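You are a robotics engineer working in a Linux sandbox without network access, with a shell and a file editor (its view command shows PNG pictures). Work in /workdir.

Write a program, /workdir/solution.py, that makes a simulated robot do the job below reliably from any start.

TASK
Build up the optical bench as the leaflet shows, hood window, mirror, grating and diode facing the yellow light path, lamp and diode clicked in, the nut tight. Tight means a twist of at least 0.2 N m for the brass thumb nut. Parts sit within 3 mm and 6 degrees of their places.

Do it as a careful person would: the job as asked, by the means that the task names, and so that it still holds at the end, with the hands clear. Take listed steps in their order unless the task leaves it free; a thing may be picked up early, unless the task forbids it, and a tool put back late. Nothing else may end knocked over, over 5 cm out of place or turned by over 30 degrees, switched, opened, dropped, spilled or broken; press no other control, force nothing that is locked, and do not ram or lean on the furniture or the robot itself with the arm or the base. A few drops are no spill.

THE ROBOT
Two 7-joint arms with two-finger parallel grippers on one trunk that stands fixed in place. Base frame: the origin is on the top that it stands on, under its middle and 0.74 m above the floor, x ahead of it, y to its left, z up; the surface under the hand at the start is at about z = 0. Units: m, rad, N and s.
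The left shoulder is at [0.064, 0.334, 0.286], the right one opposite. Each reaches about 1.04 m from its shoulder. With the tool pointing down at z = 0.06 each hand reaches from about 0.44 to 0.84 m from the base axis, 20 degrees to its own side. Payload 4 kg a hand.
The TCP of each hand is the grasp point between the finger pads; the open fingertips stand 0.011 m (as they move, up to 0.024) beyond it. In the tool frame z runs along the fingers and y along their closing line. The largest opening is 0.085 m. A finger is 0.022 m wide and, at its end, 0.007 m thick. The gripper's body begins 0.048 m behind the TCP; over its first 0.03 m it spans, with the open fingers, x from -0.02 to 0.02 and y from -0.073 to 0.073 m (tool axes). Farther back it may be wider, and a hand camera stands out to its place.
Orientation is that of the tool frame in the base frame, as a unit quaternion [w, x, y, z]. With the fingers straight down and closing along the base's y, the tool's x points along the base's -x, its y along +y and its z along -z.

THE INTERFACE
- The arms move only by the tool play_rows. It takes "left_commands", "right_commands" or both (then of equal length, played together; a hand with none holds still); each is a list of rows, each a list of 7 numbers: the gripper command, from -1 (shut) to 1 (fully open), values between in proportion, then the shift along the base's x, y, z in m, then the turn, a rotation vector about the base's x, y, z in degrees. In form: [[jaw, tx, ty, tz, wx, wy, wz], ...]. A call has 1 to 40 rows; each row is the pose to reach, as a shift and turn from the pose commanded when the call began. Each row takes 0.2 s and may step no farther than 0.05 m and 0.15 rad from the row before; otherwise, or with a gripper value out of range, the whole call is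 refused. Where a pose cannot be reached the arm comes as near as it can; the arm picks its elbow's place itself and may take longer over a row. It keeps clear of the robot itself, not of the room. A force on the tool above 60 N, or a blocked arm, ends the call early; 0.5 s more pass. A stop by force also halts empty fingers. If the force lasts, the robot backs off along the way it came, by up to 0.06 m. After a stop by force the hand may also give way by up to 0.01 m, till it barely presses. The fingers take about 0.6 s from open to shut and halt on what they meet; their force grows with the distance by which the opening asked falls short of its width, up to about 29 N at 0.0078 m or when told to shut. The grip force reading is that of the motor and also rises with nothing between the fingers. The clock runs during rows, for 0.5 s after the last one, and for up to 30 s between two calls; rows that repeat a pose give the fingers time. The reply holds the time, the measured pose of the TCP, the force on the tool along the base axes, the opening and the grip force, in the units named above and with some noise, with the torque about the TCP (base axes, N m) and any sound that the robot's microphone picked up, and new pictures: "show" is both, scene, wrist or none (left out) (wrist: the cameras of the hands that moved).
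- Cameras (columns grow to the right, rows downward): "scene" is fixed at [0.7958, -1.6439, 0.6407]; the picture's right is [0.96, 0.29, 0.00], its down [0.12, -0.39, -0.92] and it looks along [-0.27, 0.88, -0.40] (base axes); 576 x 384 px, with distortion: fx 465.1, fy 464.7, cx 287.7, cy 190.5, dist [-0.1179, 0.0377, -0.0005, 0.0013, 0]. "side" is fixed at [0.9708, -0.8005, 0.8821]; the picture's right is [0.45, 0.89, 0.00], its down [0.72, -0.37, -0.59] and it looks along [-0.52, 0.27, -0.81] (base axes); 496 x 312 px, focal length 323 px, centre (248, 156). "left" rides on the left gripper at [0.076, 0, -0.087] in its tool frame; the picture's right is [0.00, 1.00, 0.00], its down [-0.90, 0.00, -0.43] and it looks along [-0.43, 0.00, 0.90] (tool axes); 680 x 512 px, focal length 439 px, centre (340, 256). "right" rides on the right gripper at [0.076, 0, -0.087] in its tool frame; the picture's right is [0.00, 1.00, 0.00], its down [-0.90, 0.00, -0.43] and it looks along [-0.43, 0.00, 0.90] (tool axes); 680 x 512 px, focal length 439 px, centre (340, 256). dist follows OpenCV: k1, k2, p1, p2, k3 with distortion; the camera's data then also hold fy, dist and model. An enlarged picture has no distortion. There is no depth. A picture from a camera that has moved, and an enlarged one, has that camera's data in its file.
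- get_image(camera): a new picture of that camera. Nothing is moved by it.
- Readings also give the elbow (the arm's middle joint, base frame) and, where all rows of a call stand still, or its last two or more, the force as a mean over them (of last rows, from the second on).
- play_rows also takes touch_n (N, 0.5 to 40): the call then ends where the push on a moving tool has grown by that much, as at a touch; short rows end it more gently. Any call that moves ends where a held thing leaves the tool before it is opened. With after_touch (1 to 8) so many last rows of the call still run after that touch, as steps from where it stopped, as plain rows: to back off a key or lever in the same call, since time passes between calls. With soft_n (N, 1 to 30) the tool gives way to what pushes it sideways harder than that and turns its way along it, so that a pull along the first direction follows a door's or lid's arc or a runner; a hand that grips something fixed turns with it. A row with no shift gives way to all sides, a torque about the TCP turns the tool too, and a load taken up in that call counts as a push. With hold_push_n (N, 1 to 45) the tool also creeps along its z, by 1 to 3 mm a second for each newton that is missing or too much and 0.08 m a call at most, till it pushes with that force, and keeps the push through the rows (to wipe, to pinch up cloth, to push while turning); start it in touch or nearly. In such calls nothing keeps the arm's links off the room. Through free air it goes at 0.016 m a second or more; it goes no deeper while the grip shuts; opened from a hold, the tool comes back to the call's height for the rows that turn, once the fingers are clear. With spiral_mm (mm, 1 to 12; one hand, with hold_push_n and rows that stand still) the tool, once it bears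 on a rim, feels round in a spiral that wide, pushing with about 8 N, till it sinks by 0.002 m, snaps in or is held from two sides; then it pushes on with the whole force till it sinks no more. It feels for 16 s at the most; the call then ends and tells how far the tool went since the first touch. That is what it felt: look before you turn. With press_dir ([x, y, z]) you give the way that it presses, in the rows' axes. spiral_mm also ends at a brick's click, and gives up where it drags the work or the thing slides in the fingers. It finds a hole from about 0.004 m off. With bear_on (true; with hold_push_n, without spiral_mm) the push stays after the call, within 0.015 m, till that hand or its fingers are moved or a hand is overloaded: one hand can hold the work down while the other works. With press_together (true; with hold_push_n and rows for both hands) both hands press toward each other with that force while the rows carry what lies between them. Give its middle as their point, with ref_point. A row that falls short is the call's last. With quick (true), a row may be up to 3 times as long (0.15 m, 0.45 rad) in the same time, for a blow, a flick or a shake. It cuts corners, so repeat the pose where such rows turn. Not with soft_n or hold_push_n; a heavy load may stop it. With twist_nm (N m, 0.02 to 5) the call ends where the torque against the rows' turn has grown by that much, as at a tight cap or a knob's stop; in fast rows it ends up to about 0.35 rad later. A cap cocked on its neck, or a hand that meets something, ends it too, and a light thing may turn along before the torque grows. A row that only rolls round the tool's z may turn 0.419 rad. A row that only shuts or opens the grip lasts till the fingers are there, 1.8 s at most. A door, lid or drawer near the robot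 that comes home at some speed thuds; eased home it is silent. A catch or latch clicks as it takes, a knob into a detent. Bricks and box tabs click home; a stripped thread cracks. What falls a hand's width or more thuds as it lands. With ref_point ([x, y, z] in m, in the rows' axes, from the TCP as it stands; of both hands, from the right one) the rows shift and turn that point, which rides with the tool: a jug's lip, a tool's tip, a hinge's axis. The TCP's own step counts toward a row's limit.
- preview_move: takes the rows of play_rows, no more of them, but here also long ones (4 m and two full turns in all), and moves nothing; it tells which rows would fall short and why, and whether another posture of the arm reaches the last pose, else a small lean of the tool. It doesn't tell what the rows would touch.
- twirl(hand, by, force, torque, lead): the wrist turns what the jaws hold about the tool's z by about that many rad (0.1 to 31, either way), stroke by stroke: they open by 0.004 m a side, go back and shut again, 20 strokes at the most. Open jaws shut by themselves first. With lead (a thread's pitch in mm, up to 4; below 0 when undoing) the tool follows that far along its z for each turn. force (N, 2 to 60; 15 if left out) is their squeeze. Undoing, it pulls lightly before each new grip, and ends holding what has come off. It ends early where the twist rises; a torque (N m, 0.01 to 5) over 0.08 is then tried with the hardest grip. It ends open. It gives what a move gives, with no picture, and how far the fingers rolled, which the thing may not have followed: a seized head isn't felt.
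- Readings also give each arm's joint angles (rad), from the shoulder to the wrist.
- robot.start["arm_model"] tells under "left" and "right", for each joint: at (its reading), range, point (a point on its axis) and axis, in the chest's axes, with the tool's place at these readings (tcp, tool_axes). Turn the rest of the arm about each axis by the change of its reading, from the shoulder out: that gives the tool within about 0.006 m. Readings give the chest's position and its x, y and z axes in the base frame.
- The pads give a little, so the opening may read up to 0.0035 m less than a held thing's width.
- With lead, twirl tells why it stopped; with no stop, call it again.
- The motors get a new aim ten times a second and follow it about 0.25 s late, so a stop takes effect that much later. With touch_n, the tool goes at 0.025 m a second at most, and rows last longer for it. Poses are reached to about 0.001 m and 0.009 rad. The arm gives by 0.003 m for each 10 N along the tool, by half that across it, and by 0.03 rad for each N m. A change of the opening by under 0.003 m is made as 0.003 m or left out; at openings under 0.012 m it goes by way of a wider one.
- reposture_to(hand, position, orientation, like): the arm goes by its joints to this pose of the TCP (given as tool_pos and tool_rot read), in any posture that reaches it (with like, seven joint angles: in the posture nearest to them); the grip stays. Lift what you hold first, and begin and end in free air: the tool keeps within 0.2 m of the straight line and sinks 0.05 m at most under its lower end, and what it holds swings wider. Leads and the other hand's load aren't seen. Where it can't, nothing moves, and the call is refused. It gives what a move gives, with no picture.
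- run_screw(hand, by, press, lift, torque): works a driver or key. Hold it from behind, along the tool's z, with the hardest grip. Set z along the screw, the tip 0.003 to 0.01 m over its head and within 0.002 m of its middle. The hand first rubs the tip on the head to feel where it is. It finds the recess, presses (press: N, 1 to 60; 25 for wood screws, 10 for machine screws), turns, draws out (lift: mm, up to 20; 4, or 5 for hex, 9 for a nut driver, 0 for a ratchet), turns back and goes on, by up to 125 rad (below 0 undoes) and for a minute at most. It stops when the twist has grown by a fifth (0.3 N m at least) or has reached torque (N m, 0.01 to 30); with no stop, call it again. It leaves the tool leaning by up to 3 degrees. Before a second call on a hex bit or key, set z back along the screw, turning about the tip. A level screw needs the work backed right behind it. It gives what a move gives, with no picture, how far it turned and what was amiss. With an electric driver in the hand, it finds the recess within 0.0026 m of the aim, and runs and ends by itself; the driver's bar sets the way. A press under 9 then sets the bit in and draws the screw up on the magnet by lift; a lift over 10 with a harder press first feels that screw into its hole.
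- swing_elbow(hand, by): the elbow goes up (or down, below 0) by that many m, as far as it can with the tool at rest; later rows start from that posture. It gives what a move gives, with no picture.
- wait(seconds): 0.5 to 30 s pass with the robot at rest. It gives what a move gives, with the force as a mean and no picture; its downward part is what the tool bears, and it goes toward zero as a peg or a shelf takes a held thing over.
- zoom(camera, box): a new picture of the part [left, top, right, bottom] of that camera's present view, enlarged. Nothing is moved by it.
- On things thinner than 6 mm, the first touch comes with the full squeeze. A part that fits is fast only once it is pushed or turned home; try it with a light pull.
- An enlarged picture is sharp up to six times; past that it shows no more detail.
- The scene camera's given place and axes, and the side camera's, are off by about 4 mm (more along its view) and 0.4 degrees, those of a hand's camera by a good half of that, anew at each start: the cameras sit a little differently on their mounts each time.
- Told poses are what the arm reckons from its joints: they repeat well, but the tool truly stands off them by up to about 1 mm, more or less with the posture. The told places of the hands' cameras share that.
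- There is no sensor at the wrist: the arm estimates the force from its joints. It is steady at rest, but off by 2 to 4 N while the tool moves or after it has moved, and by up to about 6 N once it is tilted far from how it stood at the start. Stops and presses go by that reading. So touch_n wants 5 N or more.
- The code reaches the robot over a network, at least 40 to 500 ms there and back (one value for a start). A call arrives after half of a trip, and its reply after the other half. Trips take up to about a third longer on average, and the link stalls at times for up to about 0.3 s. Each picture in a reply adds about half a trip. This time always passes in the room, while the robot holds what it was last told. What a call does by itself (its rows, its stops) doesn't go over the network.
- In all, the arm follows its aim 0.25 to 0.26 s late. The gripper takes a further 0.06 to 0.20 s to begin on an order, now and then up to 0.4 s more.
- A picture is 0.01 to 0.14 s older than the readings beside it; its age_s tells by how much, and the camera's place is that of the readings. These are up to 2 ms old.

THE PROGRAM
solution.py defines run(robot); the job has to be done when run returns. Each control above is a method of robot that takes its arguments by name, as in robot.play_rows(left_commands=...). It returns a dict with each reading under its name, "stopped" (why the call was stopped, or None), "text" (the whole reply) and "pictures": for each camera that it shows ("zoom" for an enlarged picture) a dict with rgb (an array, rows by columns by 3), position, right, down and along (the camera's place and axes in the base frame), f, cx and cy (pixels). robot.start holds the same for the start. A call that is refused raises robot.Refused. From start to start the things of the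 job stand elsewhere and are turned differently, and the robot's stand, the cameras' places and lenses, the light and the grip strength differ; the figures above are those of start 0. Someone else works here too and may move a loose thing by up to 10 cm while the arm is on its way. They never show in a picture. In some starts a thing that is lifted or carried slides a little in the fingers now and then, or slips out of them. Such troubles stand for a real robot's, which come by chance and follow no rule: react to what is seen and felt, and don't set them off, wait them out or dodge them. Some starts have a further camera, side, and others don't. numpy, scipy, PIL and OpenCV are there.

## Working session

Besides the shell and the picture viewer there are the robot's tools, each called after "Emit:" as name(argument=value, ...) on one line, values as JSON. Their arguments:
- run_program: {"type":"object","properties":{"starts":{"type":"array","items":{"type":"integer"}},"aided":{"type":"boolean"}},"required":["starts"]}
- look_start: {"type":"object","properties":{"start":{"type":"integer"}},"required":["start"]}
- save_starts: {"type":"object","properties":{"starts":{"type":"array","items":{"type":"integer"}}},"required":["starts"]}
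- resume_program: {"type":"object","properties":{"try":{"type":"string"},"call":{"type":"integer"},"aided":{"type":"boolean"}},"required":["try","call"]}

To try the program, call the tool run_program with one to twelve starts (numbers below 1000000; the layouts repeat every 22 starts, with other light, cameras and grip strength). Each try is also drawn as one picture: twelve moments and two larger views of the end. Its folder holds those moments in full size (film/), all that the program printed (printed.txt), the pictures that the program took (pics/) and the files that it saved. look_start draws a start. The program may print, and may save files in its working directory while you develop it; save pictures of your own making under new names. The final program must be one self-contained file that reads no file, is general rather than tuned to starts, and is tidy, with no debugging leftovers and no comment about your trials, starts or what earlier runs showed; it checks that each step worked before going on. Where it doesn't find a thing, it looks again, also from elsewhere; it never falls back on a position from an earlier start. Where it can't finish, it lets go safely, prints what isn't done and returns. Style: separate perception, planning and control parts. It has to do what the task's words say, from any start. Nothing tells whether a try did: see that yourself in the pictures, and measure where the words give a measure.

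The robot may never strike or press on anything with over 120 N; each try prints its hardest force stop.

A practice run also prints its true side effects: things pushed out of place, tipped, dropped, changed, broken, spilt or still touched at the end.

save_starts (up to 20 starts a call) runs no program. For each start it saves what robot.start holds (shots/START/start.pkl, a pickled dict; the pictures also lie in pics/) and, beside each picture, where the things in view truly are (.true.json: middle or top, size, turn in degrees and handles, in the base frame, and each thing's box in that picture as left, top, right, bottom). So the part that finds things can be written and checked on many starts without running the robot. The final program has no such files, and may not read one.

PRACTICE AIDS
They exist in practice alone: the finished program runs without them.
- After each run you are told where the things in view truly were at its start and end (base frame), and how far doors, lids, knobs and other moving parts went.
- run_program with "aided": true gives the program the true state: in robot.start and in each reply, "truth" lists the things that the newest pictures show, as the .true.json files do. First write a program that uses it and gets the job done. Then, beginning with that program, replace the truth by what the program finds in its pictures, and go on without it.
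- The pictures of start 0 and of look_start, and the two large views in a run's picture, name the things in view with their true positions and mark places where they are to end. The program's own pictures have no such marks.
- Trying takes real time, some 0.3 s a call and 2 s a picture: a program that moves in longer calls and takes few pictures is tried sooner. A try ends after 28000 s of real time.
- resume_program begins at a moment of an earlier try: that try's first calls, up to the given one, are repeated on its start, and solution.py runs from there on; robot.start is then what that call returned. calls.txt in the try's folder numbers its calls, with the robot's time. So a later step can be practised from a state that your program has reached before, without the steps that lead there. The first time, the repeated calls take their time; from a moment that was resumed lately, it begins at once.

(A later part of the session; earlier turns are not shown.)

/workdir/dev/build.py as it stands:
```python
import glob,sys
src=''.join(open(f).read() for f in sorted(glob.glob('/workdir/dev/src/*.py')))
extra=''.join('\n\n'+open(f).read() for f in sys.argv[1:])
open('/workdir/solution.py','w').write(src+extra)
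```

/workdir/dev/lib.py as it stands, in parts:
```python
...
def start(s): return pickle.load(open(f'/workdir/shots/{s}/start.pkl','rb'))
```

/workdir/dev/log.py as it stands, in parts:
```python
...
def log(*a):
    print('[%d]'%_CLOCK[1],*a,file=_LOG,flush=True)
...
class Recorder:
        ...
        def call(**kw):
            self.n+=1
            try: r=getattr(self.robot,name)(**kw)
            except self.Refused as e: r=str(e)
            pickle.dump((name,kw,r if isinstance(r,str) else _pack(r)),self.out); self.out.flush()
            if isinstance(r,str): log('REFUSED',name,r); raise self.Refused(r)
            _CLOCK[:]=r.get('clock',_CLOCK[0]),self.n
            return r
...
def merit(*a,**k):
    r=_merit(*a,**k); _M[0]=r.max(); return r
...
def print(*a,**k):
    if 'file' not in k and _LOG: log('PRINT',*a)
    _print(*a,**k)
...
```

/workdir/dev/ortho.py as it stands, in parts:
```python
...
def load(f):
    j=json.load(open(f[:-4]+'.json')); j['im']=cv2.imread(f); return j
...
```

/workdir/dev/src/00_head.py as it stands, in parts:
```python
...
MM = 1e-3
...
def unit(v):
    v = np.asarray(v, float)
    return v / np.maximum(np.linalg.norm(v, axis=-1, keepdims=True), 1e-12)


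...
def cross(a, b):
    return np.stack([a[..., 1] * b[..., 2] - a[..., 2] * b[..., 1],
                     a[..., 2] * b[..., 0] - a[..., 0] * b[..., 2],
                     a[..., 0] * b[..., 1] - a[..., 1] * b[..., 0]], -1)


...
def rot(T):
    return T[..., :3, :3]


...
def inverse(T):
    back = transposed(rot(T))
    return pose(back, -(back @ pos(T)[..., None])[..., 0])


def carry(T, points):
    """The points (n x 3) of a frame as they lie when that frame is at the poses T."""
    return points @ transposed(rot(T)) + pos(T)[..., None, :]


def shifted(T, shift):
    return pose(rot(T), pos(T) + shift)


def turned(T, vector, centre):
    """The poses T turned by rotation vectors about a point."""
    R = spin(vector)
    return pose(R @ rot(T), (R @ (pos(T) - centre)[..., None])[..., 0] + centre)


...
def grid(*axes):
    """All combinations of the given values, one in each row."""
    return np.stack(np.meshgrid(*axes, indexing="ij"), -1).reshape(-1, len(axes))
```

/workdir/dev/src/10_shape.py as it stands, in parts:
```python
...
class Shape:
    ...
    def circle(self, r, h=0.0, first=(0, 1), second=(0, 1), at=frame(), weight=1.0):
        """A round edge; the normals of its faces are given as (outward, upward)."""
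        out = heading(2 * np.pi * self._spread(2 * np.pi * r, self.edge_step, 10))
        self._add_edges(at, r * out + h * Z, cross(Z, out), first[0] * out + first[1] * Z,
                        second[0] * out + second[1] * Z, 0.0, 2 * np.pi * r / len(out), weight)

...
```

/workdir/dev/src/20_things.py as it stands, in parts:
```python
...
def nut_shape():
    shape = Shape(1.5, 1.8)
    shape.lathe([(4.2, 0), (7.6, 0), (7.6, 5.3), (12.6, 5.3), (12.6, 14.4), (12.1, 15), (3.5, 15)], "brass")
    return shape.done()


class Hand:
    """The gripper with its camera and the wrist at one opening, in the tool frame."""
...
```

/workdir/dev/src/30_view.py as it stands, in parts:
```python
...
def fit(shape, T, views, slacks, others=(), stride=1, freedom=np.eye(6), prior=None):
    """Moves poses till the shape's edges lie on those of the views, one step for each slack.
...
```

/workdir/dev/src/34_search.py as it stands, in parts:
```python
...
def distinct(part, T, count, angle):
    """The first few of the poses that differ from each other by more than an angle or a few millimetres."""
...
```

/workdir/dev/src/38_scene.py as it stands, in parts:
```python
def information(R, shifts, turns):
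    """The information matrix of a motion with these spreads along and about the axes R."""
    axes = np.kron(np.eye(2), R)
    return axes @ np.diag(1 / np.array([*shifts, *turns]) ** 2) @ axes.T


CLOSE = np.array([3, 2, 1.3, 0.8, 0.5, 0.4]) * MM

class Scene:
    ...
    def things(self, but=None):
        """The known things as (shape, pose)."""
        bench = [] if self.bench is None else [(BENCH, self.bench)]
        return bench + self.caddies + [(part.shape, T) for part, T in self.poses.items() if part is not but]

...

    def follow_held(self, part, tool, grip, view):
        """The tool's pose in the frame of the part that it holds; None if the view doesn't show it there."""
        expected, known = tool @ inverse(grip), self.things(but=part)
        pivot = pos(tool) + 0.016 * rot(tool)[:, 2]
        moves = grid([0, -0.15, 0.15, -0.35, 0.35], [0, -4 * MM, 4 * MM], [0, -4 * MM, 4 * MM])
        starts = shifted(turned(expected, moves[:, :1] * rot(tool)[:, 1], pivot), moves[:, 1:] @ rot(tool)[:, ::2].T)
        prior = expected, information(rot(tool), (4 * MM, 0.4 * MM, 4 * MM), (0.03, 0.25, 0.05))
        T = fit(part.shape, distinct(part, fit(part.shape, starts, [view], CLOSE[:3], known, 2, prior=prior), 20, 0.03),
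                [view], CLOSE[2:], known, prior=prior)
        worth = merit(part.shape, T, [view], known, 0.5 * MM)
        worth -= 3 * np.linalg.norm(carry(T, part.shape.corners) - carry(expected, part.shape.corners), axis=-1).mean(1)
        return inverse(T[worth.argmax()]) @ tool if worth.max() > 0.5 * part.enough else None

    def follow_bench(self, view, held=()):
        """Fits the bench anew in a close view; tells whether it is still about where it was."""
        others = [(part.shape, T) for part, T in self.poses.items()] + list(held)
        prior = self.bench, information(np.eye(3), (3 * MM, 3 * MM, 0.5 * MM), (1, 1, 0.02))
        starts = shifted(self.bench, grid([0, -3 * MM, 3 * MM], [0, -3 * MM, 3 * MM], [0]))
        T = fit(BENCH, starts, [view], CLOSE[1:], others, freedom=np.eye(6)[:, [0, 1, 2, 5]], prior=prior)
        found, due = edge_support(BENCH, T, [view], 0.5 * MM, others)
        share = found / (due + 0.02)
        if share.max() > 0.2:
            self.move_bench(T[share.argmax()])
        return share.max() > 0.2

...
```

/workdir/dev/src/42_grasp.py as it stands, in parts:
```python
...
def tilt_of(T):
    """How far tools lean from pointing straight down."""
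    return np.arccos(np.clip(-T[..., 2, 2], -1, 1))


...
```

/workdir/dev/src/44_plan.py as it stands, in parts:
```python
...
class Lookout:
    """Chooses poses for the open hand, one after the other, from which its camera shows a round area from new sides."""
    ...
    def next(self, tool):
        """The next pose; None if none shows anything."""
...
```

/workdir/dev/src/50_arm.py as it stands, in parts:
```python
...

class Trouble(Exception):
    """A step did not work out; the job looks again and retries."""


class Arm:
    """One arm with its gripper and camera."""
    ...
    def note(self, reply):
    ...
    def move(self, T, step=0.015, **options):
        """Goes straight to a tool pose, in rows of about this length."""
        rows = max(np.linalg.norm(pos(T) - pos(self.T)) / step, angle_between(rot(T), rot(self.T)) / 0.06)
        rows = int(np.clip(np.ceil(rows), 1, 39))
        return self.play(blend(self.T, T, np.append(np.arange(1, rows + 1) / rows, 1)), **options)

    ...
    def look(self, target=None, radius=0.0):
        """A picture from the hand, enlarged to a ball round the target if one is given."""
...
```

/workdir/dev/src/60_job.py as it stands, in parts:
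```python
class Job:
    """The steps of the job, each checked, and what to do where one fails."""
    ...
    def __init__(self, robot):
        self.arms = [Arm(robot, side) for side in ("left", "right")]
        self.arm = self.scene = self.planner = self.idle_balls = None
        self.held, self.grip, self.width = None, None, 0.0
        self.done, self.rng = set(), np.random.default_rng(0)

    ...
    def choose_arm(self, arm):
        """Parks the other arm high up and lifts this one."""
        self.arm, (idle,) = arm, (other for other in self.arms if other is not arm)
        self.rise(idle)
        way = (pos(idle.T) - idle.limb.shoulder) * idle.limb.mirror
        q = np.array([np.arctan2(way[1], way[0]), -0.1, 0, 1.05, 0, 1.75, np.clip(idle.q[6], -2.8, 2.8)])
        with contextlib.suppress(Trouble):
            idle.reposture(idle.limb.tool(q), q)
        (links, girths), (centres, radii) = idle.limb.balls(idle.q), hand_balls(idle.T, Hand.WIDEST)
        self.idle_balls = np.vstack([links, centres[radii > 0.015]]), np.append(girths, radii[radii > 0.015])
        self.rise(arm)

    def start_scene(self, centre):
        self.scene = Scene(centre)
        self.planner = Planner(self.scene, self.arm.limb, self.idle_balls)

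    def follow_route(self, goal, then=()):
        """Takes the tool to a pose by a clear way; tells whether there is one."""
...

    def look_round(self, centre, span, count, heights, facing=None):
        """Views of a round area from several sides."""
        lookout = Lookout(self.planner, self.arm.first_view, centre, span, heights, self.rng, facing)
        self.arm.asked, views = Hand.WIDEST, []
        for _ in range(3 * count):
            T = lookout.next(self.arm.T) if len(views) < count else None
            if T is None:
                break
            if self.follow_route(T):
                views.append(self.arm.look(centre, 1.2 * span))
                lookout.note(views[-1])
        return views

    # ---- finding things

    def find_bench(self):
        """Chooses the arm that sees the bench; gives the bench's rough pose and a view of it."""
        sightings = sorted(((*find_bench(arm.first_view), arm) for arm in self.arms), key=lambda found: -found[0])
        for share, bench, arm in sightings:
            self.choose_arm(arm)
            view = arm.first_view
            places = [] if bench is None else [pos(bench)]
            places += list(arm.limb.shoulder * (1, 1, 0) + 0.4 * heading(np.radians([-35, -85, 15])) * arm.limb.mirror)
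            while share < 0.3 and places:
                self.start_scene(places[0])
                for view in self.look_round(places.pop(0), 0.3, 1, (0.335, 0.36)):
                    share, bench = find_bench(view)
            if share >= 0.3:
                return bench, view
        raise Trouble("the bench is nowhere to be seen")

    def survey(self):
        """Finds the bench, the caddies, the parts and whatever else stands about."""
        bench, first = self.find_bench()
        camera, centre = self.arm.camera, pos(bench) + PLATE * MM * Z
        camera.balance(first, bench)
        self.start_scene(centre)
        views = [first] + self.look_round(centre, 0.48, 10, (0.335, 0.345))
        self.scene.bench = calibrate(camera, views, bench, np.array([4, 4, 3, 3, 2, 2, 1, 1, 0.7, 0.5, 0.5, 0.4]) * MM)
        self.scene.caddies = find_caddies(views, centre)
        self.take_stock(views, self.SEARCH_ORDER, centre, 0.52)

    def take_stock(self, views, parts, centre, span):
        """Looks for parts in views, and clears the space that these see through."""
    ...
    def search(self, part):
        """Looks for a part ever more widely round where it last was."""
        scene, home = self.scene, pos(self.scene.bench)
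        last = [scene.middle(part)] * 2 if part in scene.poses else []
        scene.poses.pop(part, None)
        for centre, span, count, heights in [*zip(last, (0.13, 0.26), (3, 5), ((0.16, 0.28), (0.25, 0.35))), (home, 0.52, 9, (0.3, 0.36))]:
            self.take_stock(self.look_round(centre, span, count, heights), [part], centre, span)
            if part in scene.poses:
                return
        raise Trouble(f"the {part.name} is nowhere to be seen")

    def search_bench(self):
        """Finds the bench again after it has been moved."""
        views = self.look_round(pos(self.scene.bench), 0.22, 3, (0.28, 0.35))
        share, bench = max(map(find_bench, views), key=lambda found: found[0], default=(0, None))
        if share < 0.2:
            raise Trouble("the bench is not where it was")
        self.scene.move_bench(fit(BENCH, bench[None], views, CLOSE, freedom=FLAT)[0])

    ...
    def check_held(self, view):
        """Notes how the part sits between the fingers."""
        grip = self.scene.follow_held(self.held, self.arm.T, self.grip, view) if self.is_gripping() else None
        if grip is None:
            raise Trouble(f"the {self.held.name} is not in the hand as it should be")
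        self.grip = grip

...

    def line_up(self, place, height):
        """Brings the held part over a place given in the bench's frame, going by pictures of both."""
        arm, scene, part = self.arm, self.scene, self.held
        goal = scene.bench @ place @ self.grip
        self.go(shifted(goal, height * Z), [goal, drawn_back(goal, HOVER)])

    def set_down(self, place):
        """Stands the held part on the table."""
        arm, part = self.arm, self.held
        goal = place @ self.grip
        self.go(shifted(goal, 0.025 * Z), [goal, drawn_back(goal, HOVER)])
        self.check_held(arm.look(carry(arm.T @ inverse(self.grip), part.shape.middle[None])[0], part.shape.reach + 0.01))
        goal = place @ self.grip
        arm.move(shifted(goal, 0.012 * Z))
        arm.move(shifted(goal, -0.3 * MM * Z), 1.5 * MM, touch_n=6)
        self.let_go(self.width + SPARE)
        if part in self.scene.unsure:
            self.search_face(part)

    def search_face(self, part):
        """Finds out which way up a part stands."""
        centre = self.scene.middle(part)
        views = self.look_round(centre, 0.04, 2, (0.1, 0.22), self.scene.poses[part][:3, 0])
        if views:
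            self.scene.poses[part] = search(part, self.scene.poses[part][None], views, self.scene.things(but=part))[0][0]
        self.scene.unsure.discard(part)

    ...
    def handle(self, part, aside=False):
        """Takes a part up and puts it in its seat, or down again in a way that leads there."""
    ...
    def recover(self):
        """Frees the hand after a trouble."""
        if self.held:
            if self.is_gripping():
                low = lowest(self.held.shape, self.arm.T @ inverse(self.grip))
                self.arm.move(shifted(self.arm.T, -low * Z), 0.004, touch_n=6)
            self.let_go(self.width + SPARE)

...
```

```bash
cd /workdir; python3 - <<'EOF'
import re
def sub(path,old,new,count=1):
    s=open(path).read(); assert s.count(old)>=1,(path,old[:50]); open(path,'w').write(s.replace(old,new,count))
sub('dev/src/20_things.py','''(12.6, 5.3), (12.6, 14.4), (12.1, 15), (3.5, 15)], "brass")
''','''(12.6, 5.3), (12.6, 14.2), (11.9, 15), (3.7, 15)], "brass")
    shape.circle(3.7, 15, weight=1.5)
''')
s=open('dev/src/38_scene.py').read()
a=s.index('    def follow_held'); b=s.index('    def follow_bench')
s=s[:a]+'''    def follow_held(self, part, tool, grip, view):
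        """The tool's pose in the frame of the part that it holds; None if the view doesn't show it there."""
        shape, expected, known = part.shape, tool @ inverse(grip), self.things(but=part)
        pivot = pos(tool) + 0.016 * rot(tool)[:, 2]
        moves = grid([0, -0.15, 0.15, -0.35, 0.35], [0, -4 * MM, 4 * MM], [0, -4 * MM, 4 * MM])
        starts = shifted(turned(expected, moves[:, :1] * rot(tool)[:, 1], pivot), moves[:, 1:] @ rot(tool)[:, ::2].T)
        prior = expected, information(rot(tool), (4 * MM, 0.4 * MM, 4 * MM), (0.03, 0.25, 0.05))
        free = fit(shape, distinct(part, fit(shape, starts, [view], CLOSE[:3], known, 2, prior=prior), 20, 0.03),
                   [view], CLOSE[2:], known, prior=prior)
        T = np.concatenate([fit(shape, starts[:9], [view], CLOSE, known, freedom=np.eye(6)[:, :3], prior=prior), free])
        worth = merit(shape, T, [view], known, 0.5 * MM) * np.where(np.arange(len(T)) < 9, 1.1, 1)
        worth -= 3 * np.linalg.norm(carry(T, shape.corners) - carry(expected, shape.corners), axis=-1).mean(1)
        if worth.max() < 0.5 * part.enough:
            return None
        return inverse(settle_depth(T[worth.argmax()], inverse(expected) @ np.append(pivot, 1), pivot, pos(view.T))) @ tool

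'''+s[b:]
s=s.replace('''CLOSE = np.array''','''def settle_depth(T, spot, place, eye):
    """Moves a held part along the line of sight, of which one view tells little.

    Its spot between the pads is taken to be at the expected place, or else to have slid straight up or down.
    """
    ray, slip = unit(place - eye), (T @ spot)[:3] - place
    weights = 1 / np.array([0.5 * MM, 0.5 * MM, 0.5 * MM + 2 * np.linalg.norm(cross(slip, ray))]) ** 2
    return shifted(T, -ray * (weights * ray @ slip) / (weights * ray @ ray + 1 / (4 * MM) ** 2))


CLOSE = np.array''')
open('dev/src/38_scene.py','w').write(s)

s=open('dev/src/60_job.py').read()
a=s.index('    def find_bench'); b=s.index('    def survey')
s=s[:a]+'''    def find_bench(self):
        """Chooses the arm on the bench's side; gives the bench's rough pose and a view of it from that hand."""
        fixed = {name: picture for name, picture in self.robot.start["pictures"].items() if name not in SIDES}
        views = [arm.first_view for arm in self.arms]
        for _ in range(3):
            hints = sorted(map(find_bench, views + list(map(fixed_view, fixed.values()))), key=lambda found: -found[0])
            for place in (pos(T) for share, T in hints if share > 0.08):
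                self.choose_arm(self.arms[SIDES.index("left" if place[1] > 0 else "right")])
                self.start_scene(place)
                for view in self.look_round(place, 0.2, 3, (0.335, 0.36)):
                    share, bench = find_bench(view)
                    if share > 0.3:
                        return bench, view
            fixed = {name: self.robot.get_image(camera=name)["pictures"][name] for name in fixed}
            views = [arm.look() for arm in self.arms]
        raise Trouble("the bench is nowhere to be seen")

'''+s[b:]
a=s.index('    def look_round'); b=s.index('    # ---- finding things')
s=s[:a]+'''    def look_round(self, centre, span, count, heights, facing=None):
        """Yields views of a round area from several sides."""
        lookout = Lookout(self.planner, self.arm.first_view, centre, span, heights, self.rng, facing)
        self.arm.asked = Hand.WIDEST
        for _ in range(3 * count):
            T = lookout.next(self.arm.T) if count else None
            if T is None:
                return
            if self.follow_route(T):
                view, count = self.arm.look(centre, 1.2 * span), count - 1
                lookout.note(view)
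                yield view

'''+s[b:]
s=s.replace('views = [first] + self.look_round(centre, 0.48, 10, (0.335, 0.345))','views = [first, *self.look_round(centre, 0.48, 10, (0.335, 0.345))]')
s=s.replace('self.take_stock(self.look_round(centre, span, count, heights), [part]','self.take_stock(list(self.look_round(centre, span, count, heights)), [part]')
s=s.replace('views = self.look_round(pos(self.scene.bench), 0.22, 3, (0.28, 0.35))','views = list(self.look_round(pos(self.scene.bench), 0.22, 3, (0.28, 0.35)))')
s=s.replace('views = self.look_round(centre, 0.04, 2, (0.1, 0.22), self.scene.poses[part][:3, 0])','views = list(self.look_round(centre, 0.04, 2, (0.1, 0.22), self.scene.poses[part][:3, 0]))')
s=s.replace('self.arms = [Arm(robot, side) for side in ("left", "right")]','self.robot, self.arms = robot, [Arm(robot, side) for side in SIDES]')
s=s.replace('''        self.arm, (idle,) = arm,''','''        if arm is self.arm:
            return
        self.arm, (idle,) = arm,''')
a=s.index('    def line_up'); b=s.index('    def set_down'); s=s[:a]+s[b:]
open('dev/src/60_job.py','w').write(s)
sub('dev/src/50_arm.py','class Trouble','SIDES = ("left", "right")\n\n\nclass Trouble')
EOF
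cat > dev/x6.py <<'EOF'
def which_start(robot):
    for s in range(22):
        if pickle.load(open(f'/workdir/shots/{s}/start.pkl','rb'))['right_tool_pos']==robot.start['right_tool_pos']: return s
def _say(arm,what):
    log(what,'z%.1f'%(arm.T[2,3]*1e3),'F',arm.force,'w%.1f'%(arm.opening*1e3),' | '.join(l for l in arm.text.split('\n') if not l.startswith(('left_','right_','chest','clock'))))
def click_in(self,goal):
    arm=self.arm; T0=arm.T; z=rot(T0)[:,2]
    _say(arm,'before push; goal z %.1f'%(goal[2,3]*1e3))
    if self.held is DIODE and tilt_of(T0)>0.35: return
    for force in (12,18,25,32,40):
        give=0.15*MM*force*(-Z-z[2]*z)
        arm.move(shifted(goal,give),1.0*MM,touch_n=force); _say(arm,'push %d'%force)
        arm.move(goal,2*MM); _say(arm,'back')
        if arm.clicks: break
    self.check_held(arm.look(pos(arm.T@inverse(self.grip)),0.055))
def tighten(self):
    arm=self.arm; _say(arm,'before twirl')
    arm.look(pos(arm.T@inverse(self.grip)),0.03)
    for k in range(5):
        arm.call('twirl',hand=arm.side,by=12.5 if k==0 else 31,force=15,torque=0.3,lead=1.0); _say(arm,'twirl')
        arm.look(pos(arm.T@inverse(self.grip)),0.03)
        if 'twist' in arm.text: break
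Job.click_in,Job.tighten=click_in,tighten
def main(robot):
    s=which_start(robot); log(s,os.getcwd())
    job=Job(robot); job.survey()
    which={0:(LAMP,HOOD),5:(LAMP,HOOD),13:(LAMP,HOOD),8:(DIODE,),2:(DIODE,),14:(CELL,NUT),1:(GRATING,),3:(CELL,NUT)}[s]
    for part in which:
        for _ in range(4):
            if part in job.done: break
            try: job.handle(part)
            except Trouble as e: print(e); job.recover()
    print([p.name for p in job.done])
EOF
python3 dev/build.py dev/log.py dev/x6.py && python3 -c "import solution"
```

```text
(no output)
```

Emit:
run_program(starts=[0,5,13,8,2,14,3])

```text
start 0: the program ran to its end; ended at 367 s after 167 calls; force stops 0; side effects: none; picture: runs/012_start0/film.png
truly, at the start (base frame, m): optical bench middle [0.436, -0.565, 0.031], turned -131.0 degrees; red lens holder middle [0.202, -0.372, 0.02], turned 30.0 degrees; brass slit plate middle [0.358, -0.349, 0.028], turned 37.0 degrees; blue mirror holder middle [0.639, -0.631, 0.028], turned -122.0 degrees; green grating holder middle [0.655, -0.697, 0.028], turned -136.0 degrees; flow cell middle [0.741, -0.692, 0.025], turned 47.0 degrees; lamp hood middle [0.289, -0.245, 0.041], turned 131.0 degrees; diode board middle [0.601, -0.595, 0.01], turned 131.0 degrees; deuterium lamp middle [0.369, -0.425, 0.012], turned -26.0 degrees; brass thumb nut middle [0.599, -0.729, 0.009], turned 22.0 degrees; scrap tray middle [0.395, -0.143, 0.011], turned -45.0 degrees; pump leaflet middle [0.422, 0.21, 0.133], turned -45.0 degrees; lamp caddy middle [0.306, -0.332, 0.009], turned -53.0 degrees; steel head block middle [0.16, 0.134, 0.023], turned -45.0 degrees; wash housing middle [0.197, 0.171, 0.015], turned -45.0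 degrees; clamp bar middle [0.126, 0.1, 0.013], turned -45.0 degrees
truly, at the end (base frame, m): optical bench middle [0.382, -0.436, 0.036], turned -159.0 degrees; red lens holder middle [0.202, -0.372, 0.02], turned 30.0 degrees; brass slit plate middle [0.358, -0.349, 0.028], turned 37.0 degrees; blue mirror holder middle [0.639, -0.631, 0.028], turned -122.0 degrees; green grating holder middle [0.655, -0.697, 0.028], turned -136.0 degrees; flow cell middle [0.741, -0.692, 0.025], turned 47.0 degrees; lamp hood middle [0.513, -0.523, 0.033], turned -131.0 degrees; diode board middle [0.601, -0.595, 0.01], turned 131.0 degrees; deuterium lamp middle [0.452, -0.554, 0.013], turned -130.0 degrees; brass thumb nut middle [0.599, -0.729, 0.009], turned 22.0 degrees; optics leaflet middle [0.662, -0.315, 0.133], turned -43.0 degrees; mirror caddy middle [0.667, -0.684, 0.009], turned -32.0 degrees; lamp caddy middle [0.306, -0.332, 0.009], turned -53.0 degrees; manifold lid middle [0.847, -0.581, 0.028], turned -135.0 degrees; scrap tray middle [0.395, -0.143, 0.011], turned -45.0 degrees
the bench is not where it was
the bench is not where it was
the bench is not where it was
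the bench is not where it was
the bench is not where it was
the bench is not where it was
the bench is not where it was
[]
sim 367s real 567s cpu 44s 361MB

start 5: the program ran to its end; ended at 315 s after 130 calls; force stops 0; side effects: none; picture: runs/012_start5/film.png
truly, at the start (base frame, m): optical bench middle [0.42, -0.566, 0.031], turned -35.0 degrees; red lens holder middle [0.378, -0.298, 0.007], turned -33.0 degrees; brass slit plate middle [0.333, -0.334, 0.028], turned 53.0 degrees; blue mirror holder middle [0.609, -0.583, 0.024], turned -105.0 degrees; green grating holder middle [0.562, -0.755, 0.01], turned 30.0 degrees; flow cell middle [0.751, -0.683, 0.022], turned 18.0 degrees; lamp hood middle [0.168, -0.489, 0.033], turned -31.0 degrees; diode board middle [0.682, -0.611, 0.009], turned 84.0 degrees; deuterium lamp middle [0.188, -0.311, 0.021], turned 48.0 degrees; brass thumb nut middle [0.643, -0.81, 0.008], turned -105.0 degrees; scrap tray middle [0.395, -0.143, 0.011], turned -45.0 degrees; pump leaflet middle [0.422, 0.21, 0.133], turned -45.0 degrees; steel head block middle [0.16, 0.134, 0.023], turned -45.0 degrees; wash housing middle [0.197, 0.171, 0.015], turned -45.0 degrees; optics leaflet middle [0.658, -0.326, 0.133], turned -54.0 degrees; clamp bar middle [0.126, 0.1, 0.013], turned -45.0 degrees
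truly, at the end (base frame, m): optical bench middle [0.419, -0.566, 0.031], turned -35.0 degrees; red lens holder middle [0.378, -0.298, 0.007], turned -33.0 degrees; brass slit plate middle [0.333, -0.334, 0.028], turned 53.0 degrees; blue mirror holder middle [0.609, -0.583, 0.024], turned -105.0 degrees; green grating holder middle [0.562, -0.755, 0.01], turned 30.0 degrees; flow cell middle [0.751, -0.683, 0.022], turned 18.0 degrees; lamp hood middle [0.242, -0.466, 0.021], turned -62.0 degrees; diode board middle [0.682, -0.611, 0.009], turned 84.0 degrees; deuterium lamp middle [0.37, -0.494, 0.044], turned 97.0 degrees; brass thumb nut middle [0.643, -0.81, 0.008], turned -105.0 degrees; lamp caddy middle [0.278, -0.332, 0.009], turned -37.0 degrees; scrap tray middle [0.395, -0.143, 0.011], turned -45.0 degrees
the lamp is not in the hand as it should be
there is no clear way for the arm
there is no clear way for the arm
there is no clear way for the arm
['lamp']
sim 314s real 481s cpu 44s 358MB

start 13: the program ran to its end; ended at 166 s after 70 calls; force stops 0; side effects: none; picture: runs/012_start13/film.png
truly, at the start (base frame, m): optical bench middle [0.464, 0.534, 0.031], turned 53.0 degrees; red lens holder middle [0.581, 0.744, 0.02], turned 149.0 degrees; brass slit plate middle [0.674, 0.617, 0.028], turned -40.0 degrees; blue mirror holder middle [0.404, 0.341, 0.028], turned -154.0 degrees; green grating holder middle [0.291, 0.225, 0.02], turned 79.0 degrees; flow cell middle [0.345, 0.321, 0.025], turned -137.0 degrees; lamp hood middle [0.768, 0.809, 0.021], turned 136.0 degrees; diode board middle [0.169, 0.361, 0.006], turned -2.0 degrees; deuterium lamp middle [0.651, 0.684, 0.02], turned 26.0 degrees; brass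 thumb nut middle [0.247, 0.41, 0.008], turned 62.0 degrees; manifold tank middle [0.276, -0.026, 0.056], turned -135.0 degrees; manifold lid middle [0.409, 0.143, 0.028], turned 135.0 degrees; tube rack middle [0.214, 0.069, 0.038], turned -135.0 degrees; manifold leaflet middle [0.429, -0.217, 0.133], turned -135.0 degrees; mirror caddy middle [0.328, 0.351, 0.009], turned -137.0 degrees; optics leaflet middle [0.675, 0.322, 0.133], turned -139.0 degrees
truly, at the end (base frame, m): optical bench middle [0.464, 0.533, 0.031], turned 54.0 degrees; red lens holder middle [0.581, 0.744, 0.02], turned 149.0 degrees; brass slit plate middle [0.674, 0.617, 0.028], turned -40.0 degrees; blue mirror holder middle [0.404, 0.341, 0.028], turned -154.0 degrees; green grating holder middle [0.291, 0.225, 0.02], turned 79.0 degrees; flow cell middle [0.345, 0.321, 0.025], turned -137.0 degrees; lamp hood middle [0.768, 0.809, 0.021], turned 136.0 degrees; diode board middle [0.169, 0.361, 0.006], turned -2.0 degrees; deuterium lamp middle [0.389, 0.486, 0.044], turned -85.0 degrees; brass thumb nut middle [0.247, 0.41, 0.008], turned 62.0 degrees; mirror caddy middle [0.328, 0.351, 0.009], turned -137.0 degrees; optics leaflet middle [0.675, 0.322, 0.133], turned -139.0 degrees; manifold lid middle [0.409, 0.143, 0.028], turned 135.0 degrees; lamp caddy middle [0.678, 0.672, 0.009], turned -130.0 degrees; tube rack middle [0.214, 0.069, 0.038], turned -135.0 degrees
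the hood can't be gripped
the hood can't be gripped
the hood can't be gripped
the hood can't be gripped
['lamp']
sim 166s real 306s cpu 42s 363MB

start 8: the program ran to its end; ended at 112 s after 44 calls; force stops 0; side effects: none; picture: runs/012_start8/film.png
truly, at the start (base frame, m): optical bench middle [0.484, -0.515, 0.031], turned -51.0 degrees; red lens holder middle [0.182, -0.342, 0.02], turned -80.0 degrees; brass slit plate middle [0.372, -0.317, 0.028], turned 38.0 degrees; blue mirror holder middle [0.705, -0.761, 0.01], turned 132.0 degrees; green grating holder middle [0.583, -0.665, 0.028], turned -138.0 degrees; flow cell middle [0.674, -0.664, 0.025], turned -48.0 degrees; lamp hood middle [0.3, -0.232, 0.041], turned -13.0 degrees; diode board middle [0.641, -0.582, 0.012], turned 38.0 degrees; deuterium lamp middle [0.265, -0.441, 0.013], turned 44.0 degrees; brass thumb nut middle [0.686, -0.792, 0.008], turned 60.0 degrees; scrap tray middle [0.395, -0.143, 0.011], turned -45.0 degrees; optics leaflet middle [0.642, -0.348, 0.133], turned -45.0 degrees; pump leaflet middle [0.422, 0.21, 0.133], turned -45.0 degrees; lamp caddy middle [0.319, -0.301, 0.009], turned -52.0 degrees; mirror caddy middle [0.643, -0.681, 0.009], turned -48.0 degrees; steel head block middle [0.16, 0.134, 0.023], turned -45.0 degrees
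truly, at the end (base frame, m): optical bench middle [0.484, -0.515, 0.031], turned -51.0 degrees; red lens holder middle [0.182, -0.342, 0.02], turned -80.0 degrees; brass slit plate middle [0.372, -0.317, 0.028], turned 38.0 degrees; blue mirror holder middle [0.705, -0.761, 0.01], turned 132.0 degrees; green grating holder middle [0.583, -0.665, 0.028], turned -138.0 degrees; flow cell middle [0.674, -0.664, 0.025], turned -48.0 degrees; lamp hood middle [0.3, -0.232, 0.041], turned -13.0 degrees; diode board middle [0.421, -0.483, 0.038], turned -51.0 degrees; deuterium lamp middle [0.265, -0.441, 0.013], turned 44.0 degrees; brass thumb nut middle [0.686, -0.792, 0.008], turned 60.0 degrees; optics leaflet middle [0.642, -0.348, 0.133], turned -45.0 degrees; mirror caddy middle [0.643, -0.681, 0.009], turned -48.0 degrees; lamp caddy middle [0.319, -0.301, 0.009], turned -52.0 degrees; manifold lid middle [0.847, -0.581, 0.028], turned -135.0 degrees; scrap tray middle [0.395, -0.143, 0.011], turned -45.0 degrees
['diode']
sim 112s real 217s cpu 32s 360MB

start 2: the program ran to its end; ended at 19 s after 9 calls; force stops 0; side effects: none; picture: runs/012_start2/film.png
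truly, at the start (base frame, m): optical bench middle [0.492, -0.586, 0.031], turned 62.0 degrees; red lens holder middle [0.327, -0.469, 0.028], turned -92.0 degrees; brass slit plate middle [0.406, -0.423, 0.028], turned 51.0 degrees; blue mirror holder middle [0.74, -0.675, 0.02], turned -107.0 degrees; green grating holder middle [0.651, -0.681, 0.024], turned 47.0 degrees; flow cell middle [0.821, -0.798, 0.022], turned -158.0 degrees; lamp hood middle [0.198, -0.316, 0.021], turned -36.0 degrees; diode board middle [0.615, -0.774, 0.011], turned -151.0 degrees; deuterium lamp middle [0.417, -0.369, 0.013], turned -147.0 degrees; brass thumb nut middle [0.757, -0.851, 0.011], turned -10.0 degrees; pump leaflet middle [0.493, 0.139, 0.133], turned -45.0 degrees; scrap tray middle [0.465, -0.214, 0.011], turned -45.0 degrees; lamp caddy middle [0.351, -0.42, 0.009], turned -39.0 degrees; optics leaflet middle [0.734, -0.405, 0.133], turned -37.0 degrees; mirror caddy middle [0.713, -0.765, 0.009], turned -45.0 degrees; wash housing middle [0.267, 0.1, 0.015], turned -45.0 degrees
truly, at the end (base frame, m): optical bench middle [0.492, -0.586, 0.031], turned 62.0 degrees; red lens holder middle [0.327, -0.469, 0.028], turned -92.0 degrees; brass slit plate middle [0.406, -0.423, 0.028], turned 51.0 degrees; blue mirror holder middle [0.74, -0.675, 0.02], turned -107.0 degrees; green grating holder middle [0.651, -0.681, 0.024], turned 47.0 degrees; flow cell middle [0.821, -0.798, 0.022], turned -158.0 degrees; lamp hood middle [0.198, -0.316, 0.021], turned -36.0 degrees; diode board middle [0.615, -0.774, 0.011], turned -151.0 degrees; deuterium lamp middle [0.417, -0.369, 0.013], turned -147.0 degrees; brass thumb nut middle [0.757, -0.851, 0.011], turned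 -10.0 degrees
there is no clear way for the arm
there is no clear way for the arm
there is no clear way for the arm
there is no clear way for the arm
[]
sim 19s real 68s cpu 30s 297MB

start 14: the program ran to its end; ended at 332 s after 69 calls; force stops 0; side effects: none; picture: runs/012_start14/film.png
truly, at the start (base frame, m): optical bench middle [0.404, -0.554, 0.031], turned -120.0 degrees; red lens holder middle [0.361, -0.383, 0.028], turned -146.0 degrees; brass slit plate middle [0.365, -0.339, 0.028], turned 40.0 degrees; blue mirror holder middle [0.686, -0.794, 0.02], turned -39.0 degrees; green grating holder middle [0.531, -0.737, 0.01], turned -180.0 degrees; flow cell middle [0.724, -0.712, 0.025], turned 41.0 degrees; lamp hood middle [0.297, -0.24, 0.041], turned 137.0 degrees; diode board middle [0.695, -0.633, 0.01], turned 45.0 degrees; deuterium lamp middle [0.258, -0.403, 0.012], turned -92.0 degrees; brass thumb nut middle [0.601, -0.589, 0.008], turned 104.0 degrees; pump leaflet middle [0.422, 0.21, 0.133], turned -45.0 degrees; scrap tray middle [0.395, -0.143, 0.011], turned -45.0 degrees; mirror caddy middle [0.642, -0.694, 0.009], turned -45.0 degrees; steel head block middle [0.16, 0.134, 0.023], turned -45.0 degrees; wash housing middle [0.197, 0.171, 0.015], turned -45.0 degrees; optics leaflet middle [0.639, -0.349, 0.133], turned -41.0 degrees
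truly, at the end (base frame, m): optical bench middle [0.404, -0.553, 0.031], turned -120.0 degrees; red lens holder middle [0.361, -0.383, 0.028], turned -146.0 degrees; brass slit plate middle [0.365, -0.339, 0.028], turned 40.0 degrees; blue mirror holder middle [0.686, -0.794, 0.02], turned -39.0 degrees; green grating holder middle [0.531, -0.737, 0.01], turned -180.0 degrees; flow cell middle [0.372, -0.542, 0.032], turned -120.0 degrees; lamp hood middle [0.297, -0.24, 0.041], turned 137.0 degrees; diode board middle [0.695, -0.633, 0.01], turned 45.0 degrees; deuterium lamp middle [0.258, -0.403, 0.012], turned -92.0 degrees; brass thumb nut middle [0.358, -0.533, 0.056], turned 45.0 degrees; lamp caddy middle [0.311, -0.325, 0.009], turned -50.0 degrees; optics leaflet middle [0.639, -0.349, 0.133], turned -41.0 degrees; mirror caddy middle [0.642, -0.694, 0.009], turned -45.0 degrees; scrap tray middle [0.395, -0.143, 0.011], turned -45.0 degrees
['cell', 'nut']
sim 332s real 541s cpu 25s 356MB

start 3: the program ran to its end; ended at 146 s after 54 calls; force stops 0; side effects: none; picture: runs/012_start3/film.png
truly, at the start (base frame, m): optical bench middle [0.455, -0.546, 0.031], turned -40.0 degrees; red lens holder middle [0.385, -0.337, 0.02], turned 27.0 degrees; brass slit plate middle [0.321, -0.373, 0.028], turned 31.0 degrees; blue mirror holder middle [0.636, -0.571, 0.02], turned 133.0 degrees; green grating holder middle [0.639, -0.713, 0.028], turned -133.0 degrees; flow cell middle [0.689, -0.678, 0.025], turned -47.0 degrees; lamp hood middle [0.292, -0.27, 0.041], turned -51.0 degrees; diode board middle [0.537, -0.724, 0.006], turned -172.0 degrees; deuterium lamp middle [0.339, -0.309, 0.016], turned 38.0 degrees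; brass thumb nut middle [0.786, -0.688, 0.008], turned -153.0 degrees; lamp caddy middle [0.27, -0.351, 0.009], turned -59.0 degrees; scrap tray middle [0.395, -0.143, 0.011], turned -45.0 degrees; pump leaflet middle [0.422, 0.21, 0.133], turned -45.0 degrees; optics leaflet middle [0.652, -0.35, 0.133], turned -49.0 degrees
truly, at the end (base frame, m): optical bench middle [0.455, -0.546, 0.031], turned -40.0 degrees; red lens holder middle [0.385, -0.337, 0.02], turned 27.0 degrees; brass slit plate middle [0.321, -0.373, 0.028], turned 31.0 degrees; blue mirror holder middle [0.636, -0.571, 0.02], turned 133.0 degrees; green grating holder middle [0.639, -0.713, 0.028], turned -133.0 degrees; flow cell middle [0.438, -0.575, 0.032], turned -40.0 degrees; lamp hood middle [0.292, -0.27, 0.041], turned -51.0 degrees; diode board middle [0.537, -0.724, 0.006], turned -172.0 degrees; deuterium lamp middle [0.339, -0.309, 0.016], turned 38.0 degrees; brass thumb nut middle [0.782, -0.739, 0.008], turned -155.0 degrees; manifold lid middle [0.847, -0.581, 0.028], turned -135.0 degrees; mirror caddy middle [0.658, -0.695, 0.009], turned -47.0 degrees; tube rack middle [0.921, -0.776, 0.038], turned -45.0 degrees; manifold tank middle [1.015, -0.714, 0.056], turned -45.0 degrees; optics leaflet middle [0.652, -0.35, 0.133], turned -49.0 degrees
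there is no clear way for the arm
there is no clear way for the arm
there is no clear way for the arm
there is no clear way for the arm
['cell']
sim 146s real 257s cpu 52s 357MB
```

```bash
cd /workdir; grep -v "route q\|find " runs/012_start0/log.txt | head -70 | cut -c1-200
```

```text
[0] 0 /workdir/runs/012_start0
[2]   reposture [ 0.86 -0.1   0.    1.05  0.    1.75  2.22] [ 0.76 -0.1  -0.08  1.04 -0.02  1.75  2.23]
[46] grasp lamp w26 sp9 cost 4.8 tilt 39/52 0.0s
[49]  follow lamp True m0.76 [0.4 0.  0.9] 1.4deg low -0.1 
[49] grasp lamp w26 sp9 cost 4.2 tilt 41/52 0.0s
[51]   move touch=10 off [ 0.5 -0.6 -0.2] F [0.9 0.6 1.8] w35.2 
[52]   move touch=8 off [-0.2 -0.2  0.3] F [1.3 1.  2. ] w35.2 
[53]   grip 0.0 -> 25.6 F [1.4 1.2 2.1]
[55]  held lamp m0.87 [ 0.5 -0.   0.5] rot [ 0. -0. -0.]
[55] place lamp ('seat', 'tilt 53') 0.0s
[57]  held lamp m0.84 [0.3 0.  0. ] rot [ 0. -0.  0.]
[57]  bench True s0.77 [0.2 0.7 0. ] 0.09deg z-0.6
[58]   move touch=10 off [ 0.2 -0.3  0.4] F [-2.6  0.9  1.9] w25.6 
[59]  held lamp m0.87 [-0.4  0.3  0. ] rot [ 0. -0.  0.]
[59]  bench True s0.73 [ 0.1 -0.  -0.1] -0.04deg z-0.7
[61]   move touch=8 off [0.5 0.3 2.8] F [-1.5  0.9  5.6] w25.6 
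[61] before push; goal z 49.7 z52.0 F [-1.5  0.9  5.6] w25.6 right joints allow a turn about the tool's z of: [5.76, -2.094]
[62]   move touch=12 off [ 0.2 -0.4  4.5] F [-3.3  1.6 14.9] w25.6 
[62] push 12 z51.8 F [-3.3  1.6 14.9] w25.6 right joints allow a turn about the tool's z of: [5.76, -2.094]
[63]   TEXT right joints allow a turn about the tool's z of: [5.76, -2.094] | heard: snap
[63] back z50.9 F [-1.7  1.1 17.7] w25.6 right joints allow a turn about the tool's z of: [5.76, -2.094] | heard: snap
[64]   move touch=18 off [-0.4 -0.6  1.1] F [-3.5  0.  19.5] w25.6 
[64] push 18 z47.1 F [-3.5  0.  19.5] w25.6 right joints allow a turn about the tool's z of: [5.76, -2.094]
[65] back z47.1 F [-1.4  0.3 15.4] w25.6 right joints allow a turn about the tool's z of: [5.76, -2.094]
[66]   move touch=25 off [-0.5 -0.9  2.5] F [-4.9  0.2 19.6] w25.6 
[66] push 25 z47.1 F [-4.9  0.2 19.6] w25.6 right joints allow a turn about the tool's z of: [5.76, -2.094]
[67] back z47.1 F [-1.8  0.5 15.4] w25.6 right joints allow a turn about the tool's z of: [5.76, -2.094]
[68]   move touch=32 off [-0.9 -1.2  3.9] F [-4.6 -0.9 21.8] w25.6 
[68] push 32 z47.1 F [-4.6 -0.9 21.8] w25.6 right joints allow a turn about the tool's z of: [5.76, -2.094]
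[69] back z47.1 F [-3.7 -0.5 17.6] w25.6 right joints allow a turn about the tool's z of: [5.76, -2.094]
[70]   move touch=40 off [-1.4 -1.7  5.4] F [-6.9 -2.5 27.1] w25.6 
[70] push 40 z46.9 F [-6.9 -2.5 27.1] w25.6 right joints allow a turn about the tool's z of: [5.76, -2.094]
[71] back z46.9 F [-6.  -2.6 23.3] w25.6 right joints allow a turn about the tool's z of: [5.76, -2.094]
[72]  held lamp m0.80 [ 0.3  0.2 -0.1] rot [ 0.  0. -0.]
[73]   grip 35.0 -> 34.4 F [-1.2  0.9  0.7]
[75]  bench True s0.80 [ 0.   0.2 -0. ] -0.04deg z-0.7
[75]  follow lamp True m0.93 [-1.3 -1.1  4.7] 0.3deg low 17.1 misfit 2.4 0.3
[75] grasp lamp w26 sp9 cost 1.8 tilt 0/0 0.0s
[77]  follow lamp True m0.95 [ 0.6  0.1 -0.7] 0.3deg low 16.4 misfit 1.6 0.5
[77] grasp lamp w26 sp9 cost 1.4 tilt 1/0 0.0s
[79]   move touch=10 off [ 0.1 -0.7 -0.3] F [-1.7  0.2  1.2] w34.4 
[80]   move touch=8 off [ 0.2  0.5 -0.1] F [-1.5  0.3  1.4] w34.4 
[81]   grip 0.0 -> 25.6 F [-0.9  0.   1.7]
[83]  held lamp m0.89 [-1.4  0.  -0.4] rot [-0.3 14.3  0.4]
[83] place lamp ('seat', 'tilt 14') 0.0s
[85]  held lamp m0.81 [-1.  -0.1 -0.2] rot [ 0.1  8.3 -0.3]
[85]  bench False s0.12 [0. 0. 0.] 0.00deg z-0.7
[85] PRINT the bench is not where it was
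[86]   move touch=6 off [ 0.8  0.3 18.5] F [-0.2 -0.8 -4.5] w25.6 the force on the tool changed 
[87]   grip 35.0 -> 34.4 F [ 0.6 -0.3  1.5]
[88] grasp lamp w26 sp9 cost 1.6 tilt 6/15 0.0s
[90]  follow lamp True m0.92 [-0.  -0.4 -0.4] 6.0deg low 18.2 misfit 5.6 2.8
[90] grasp lamp w26 sp9 cost 1.5 tilt 5/8 0.0s
[92]   move touch=10 off [ 0.9 -0.1  0.3] F [-0.7 -1.   1.3] w34.4 
[93]   move touch=8 off [-0.4 -0.2  0.2] F [ 0.4 -0.3  2.2] w34.4 
[94]   grip 0.0 -> 26.0 F [-0.2  0.2  0.4]
[96]  held lamp m0.87 [-0.8  0.1  1.6] rot [0.1 9.2 0.1]
[96] place lamp ('seat', 'tilt 17') 0.0s
[98]  held lamp m0.81 [-0.2  0.1  2. ] rot [ 0.5  8.7 -0.1]
[98]  bench False s0.15 [0. 0. 0.] 0.00deg z-0.7
[98] PRINT the bench is not where it was
[99]   move touch=6 off [ 0.2  0.1 17.8] F [ 1.  -0.4 -4.2] w25.6 the force on the tool changed 
[100]   grip 35.0 -> 35.2 F [ 0.1 -0.7  0.5]
[101] grasp lamp w26 sp9 cost 1.8 tilt 1/8 0.0s
[103]  follow lamp True m0.93 [-0.6 -0.5 -0.2] 8.6deg low 17.8 misfit 4.4 0.3
[103] grasp lamp w26 sp9 cost 1.4 tilt 0/0 0.0s
[105]   move touch=10 off [0.2 0.4 0.2] F [-1.6  0.   2.1] w35.2 
[106]   move touch=8 off [ 0.1 -0.3 -0.5] F [-1.2  0.3  3. ] w35.2 
[107]   grip 0.0 -> 25.6 F [-1.   0.1  2.9]
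[109]  held lamp m0.87 [-1.3  0.4  0.4] rot [-0.3 13.9  0.2]
```

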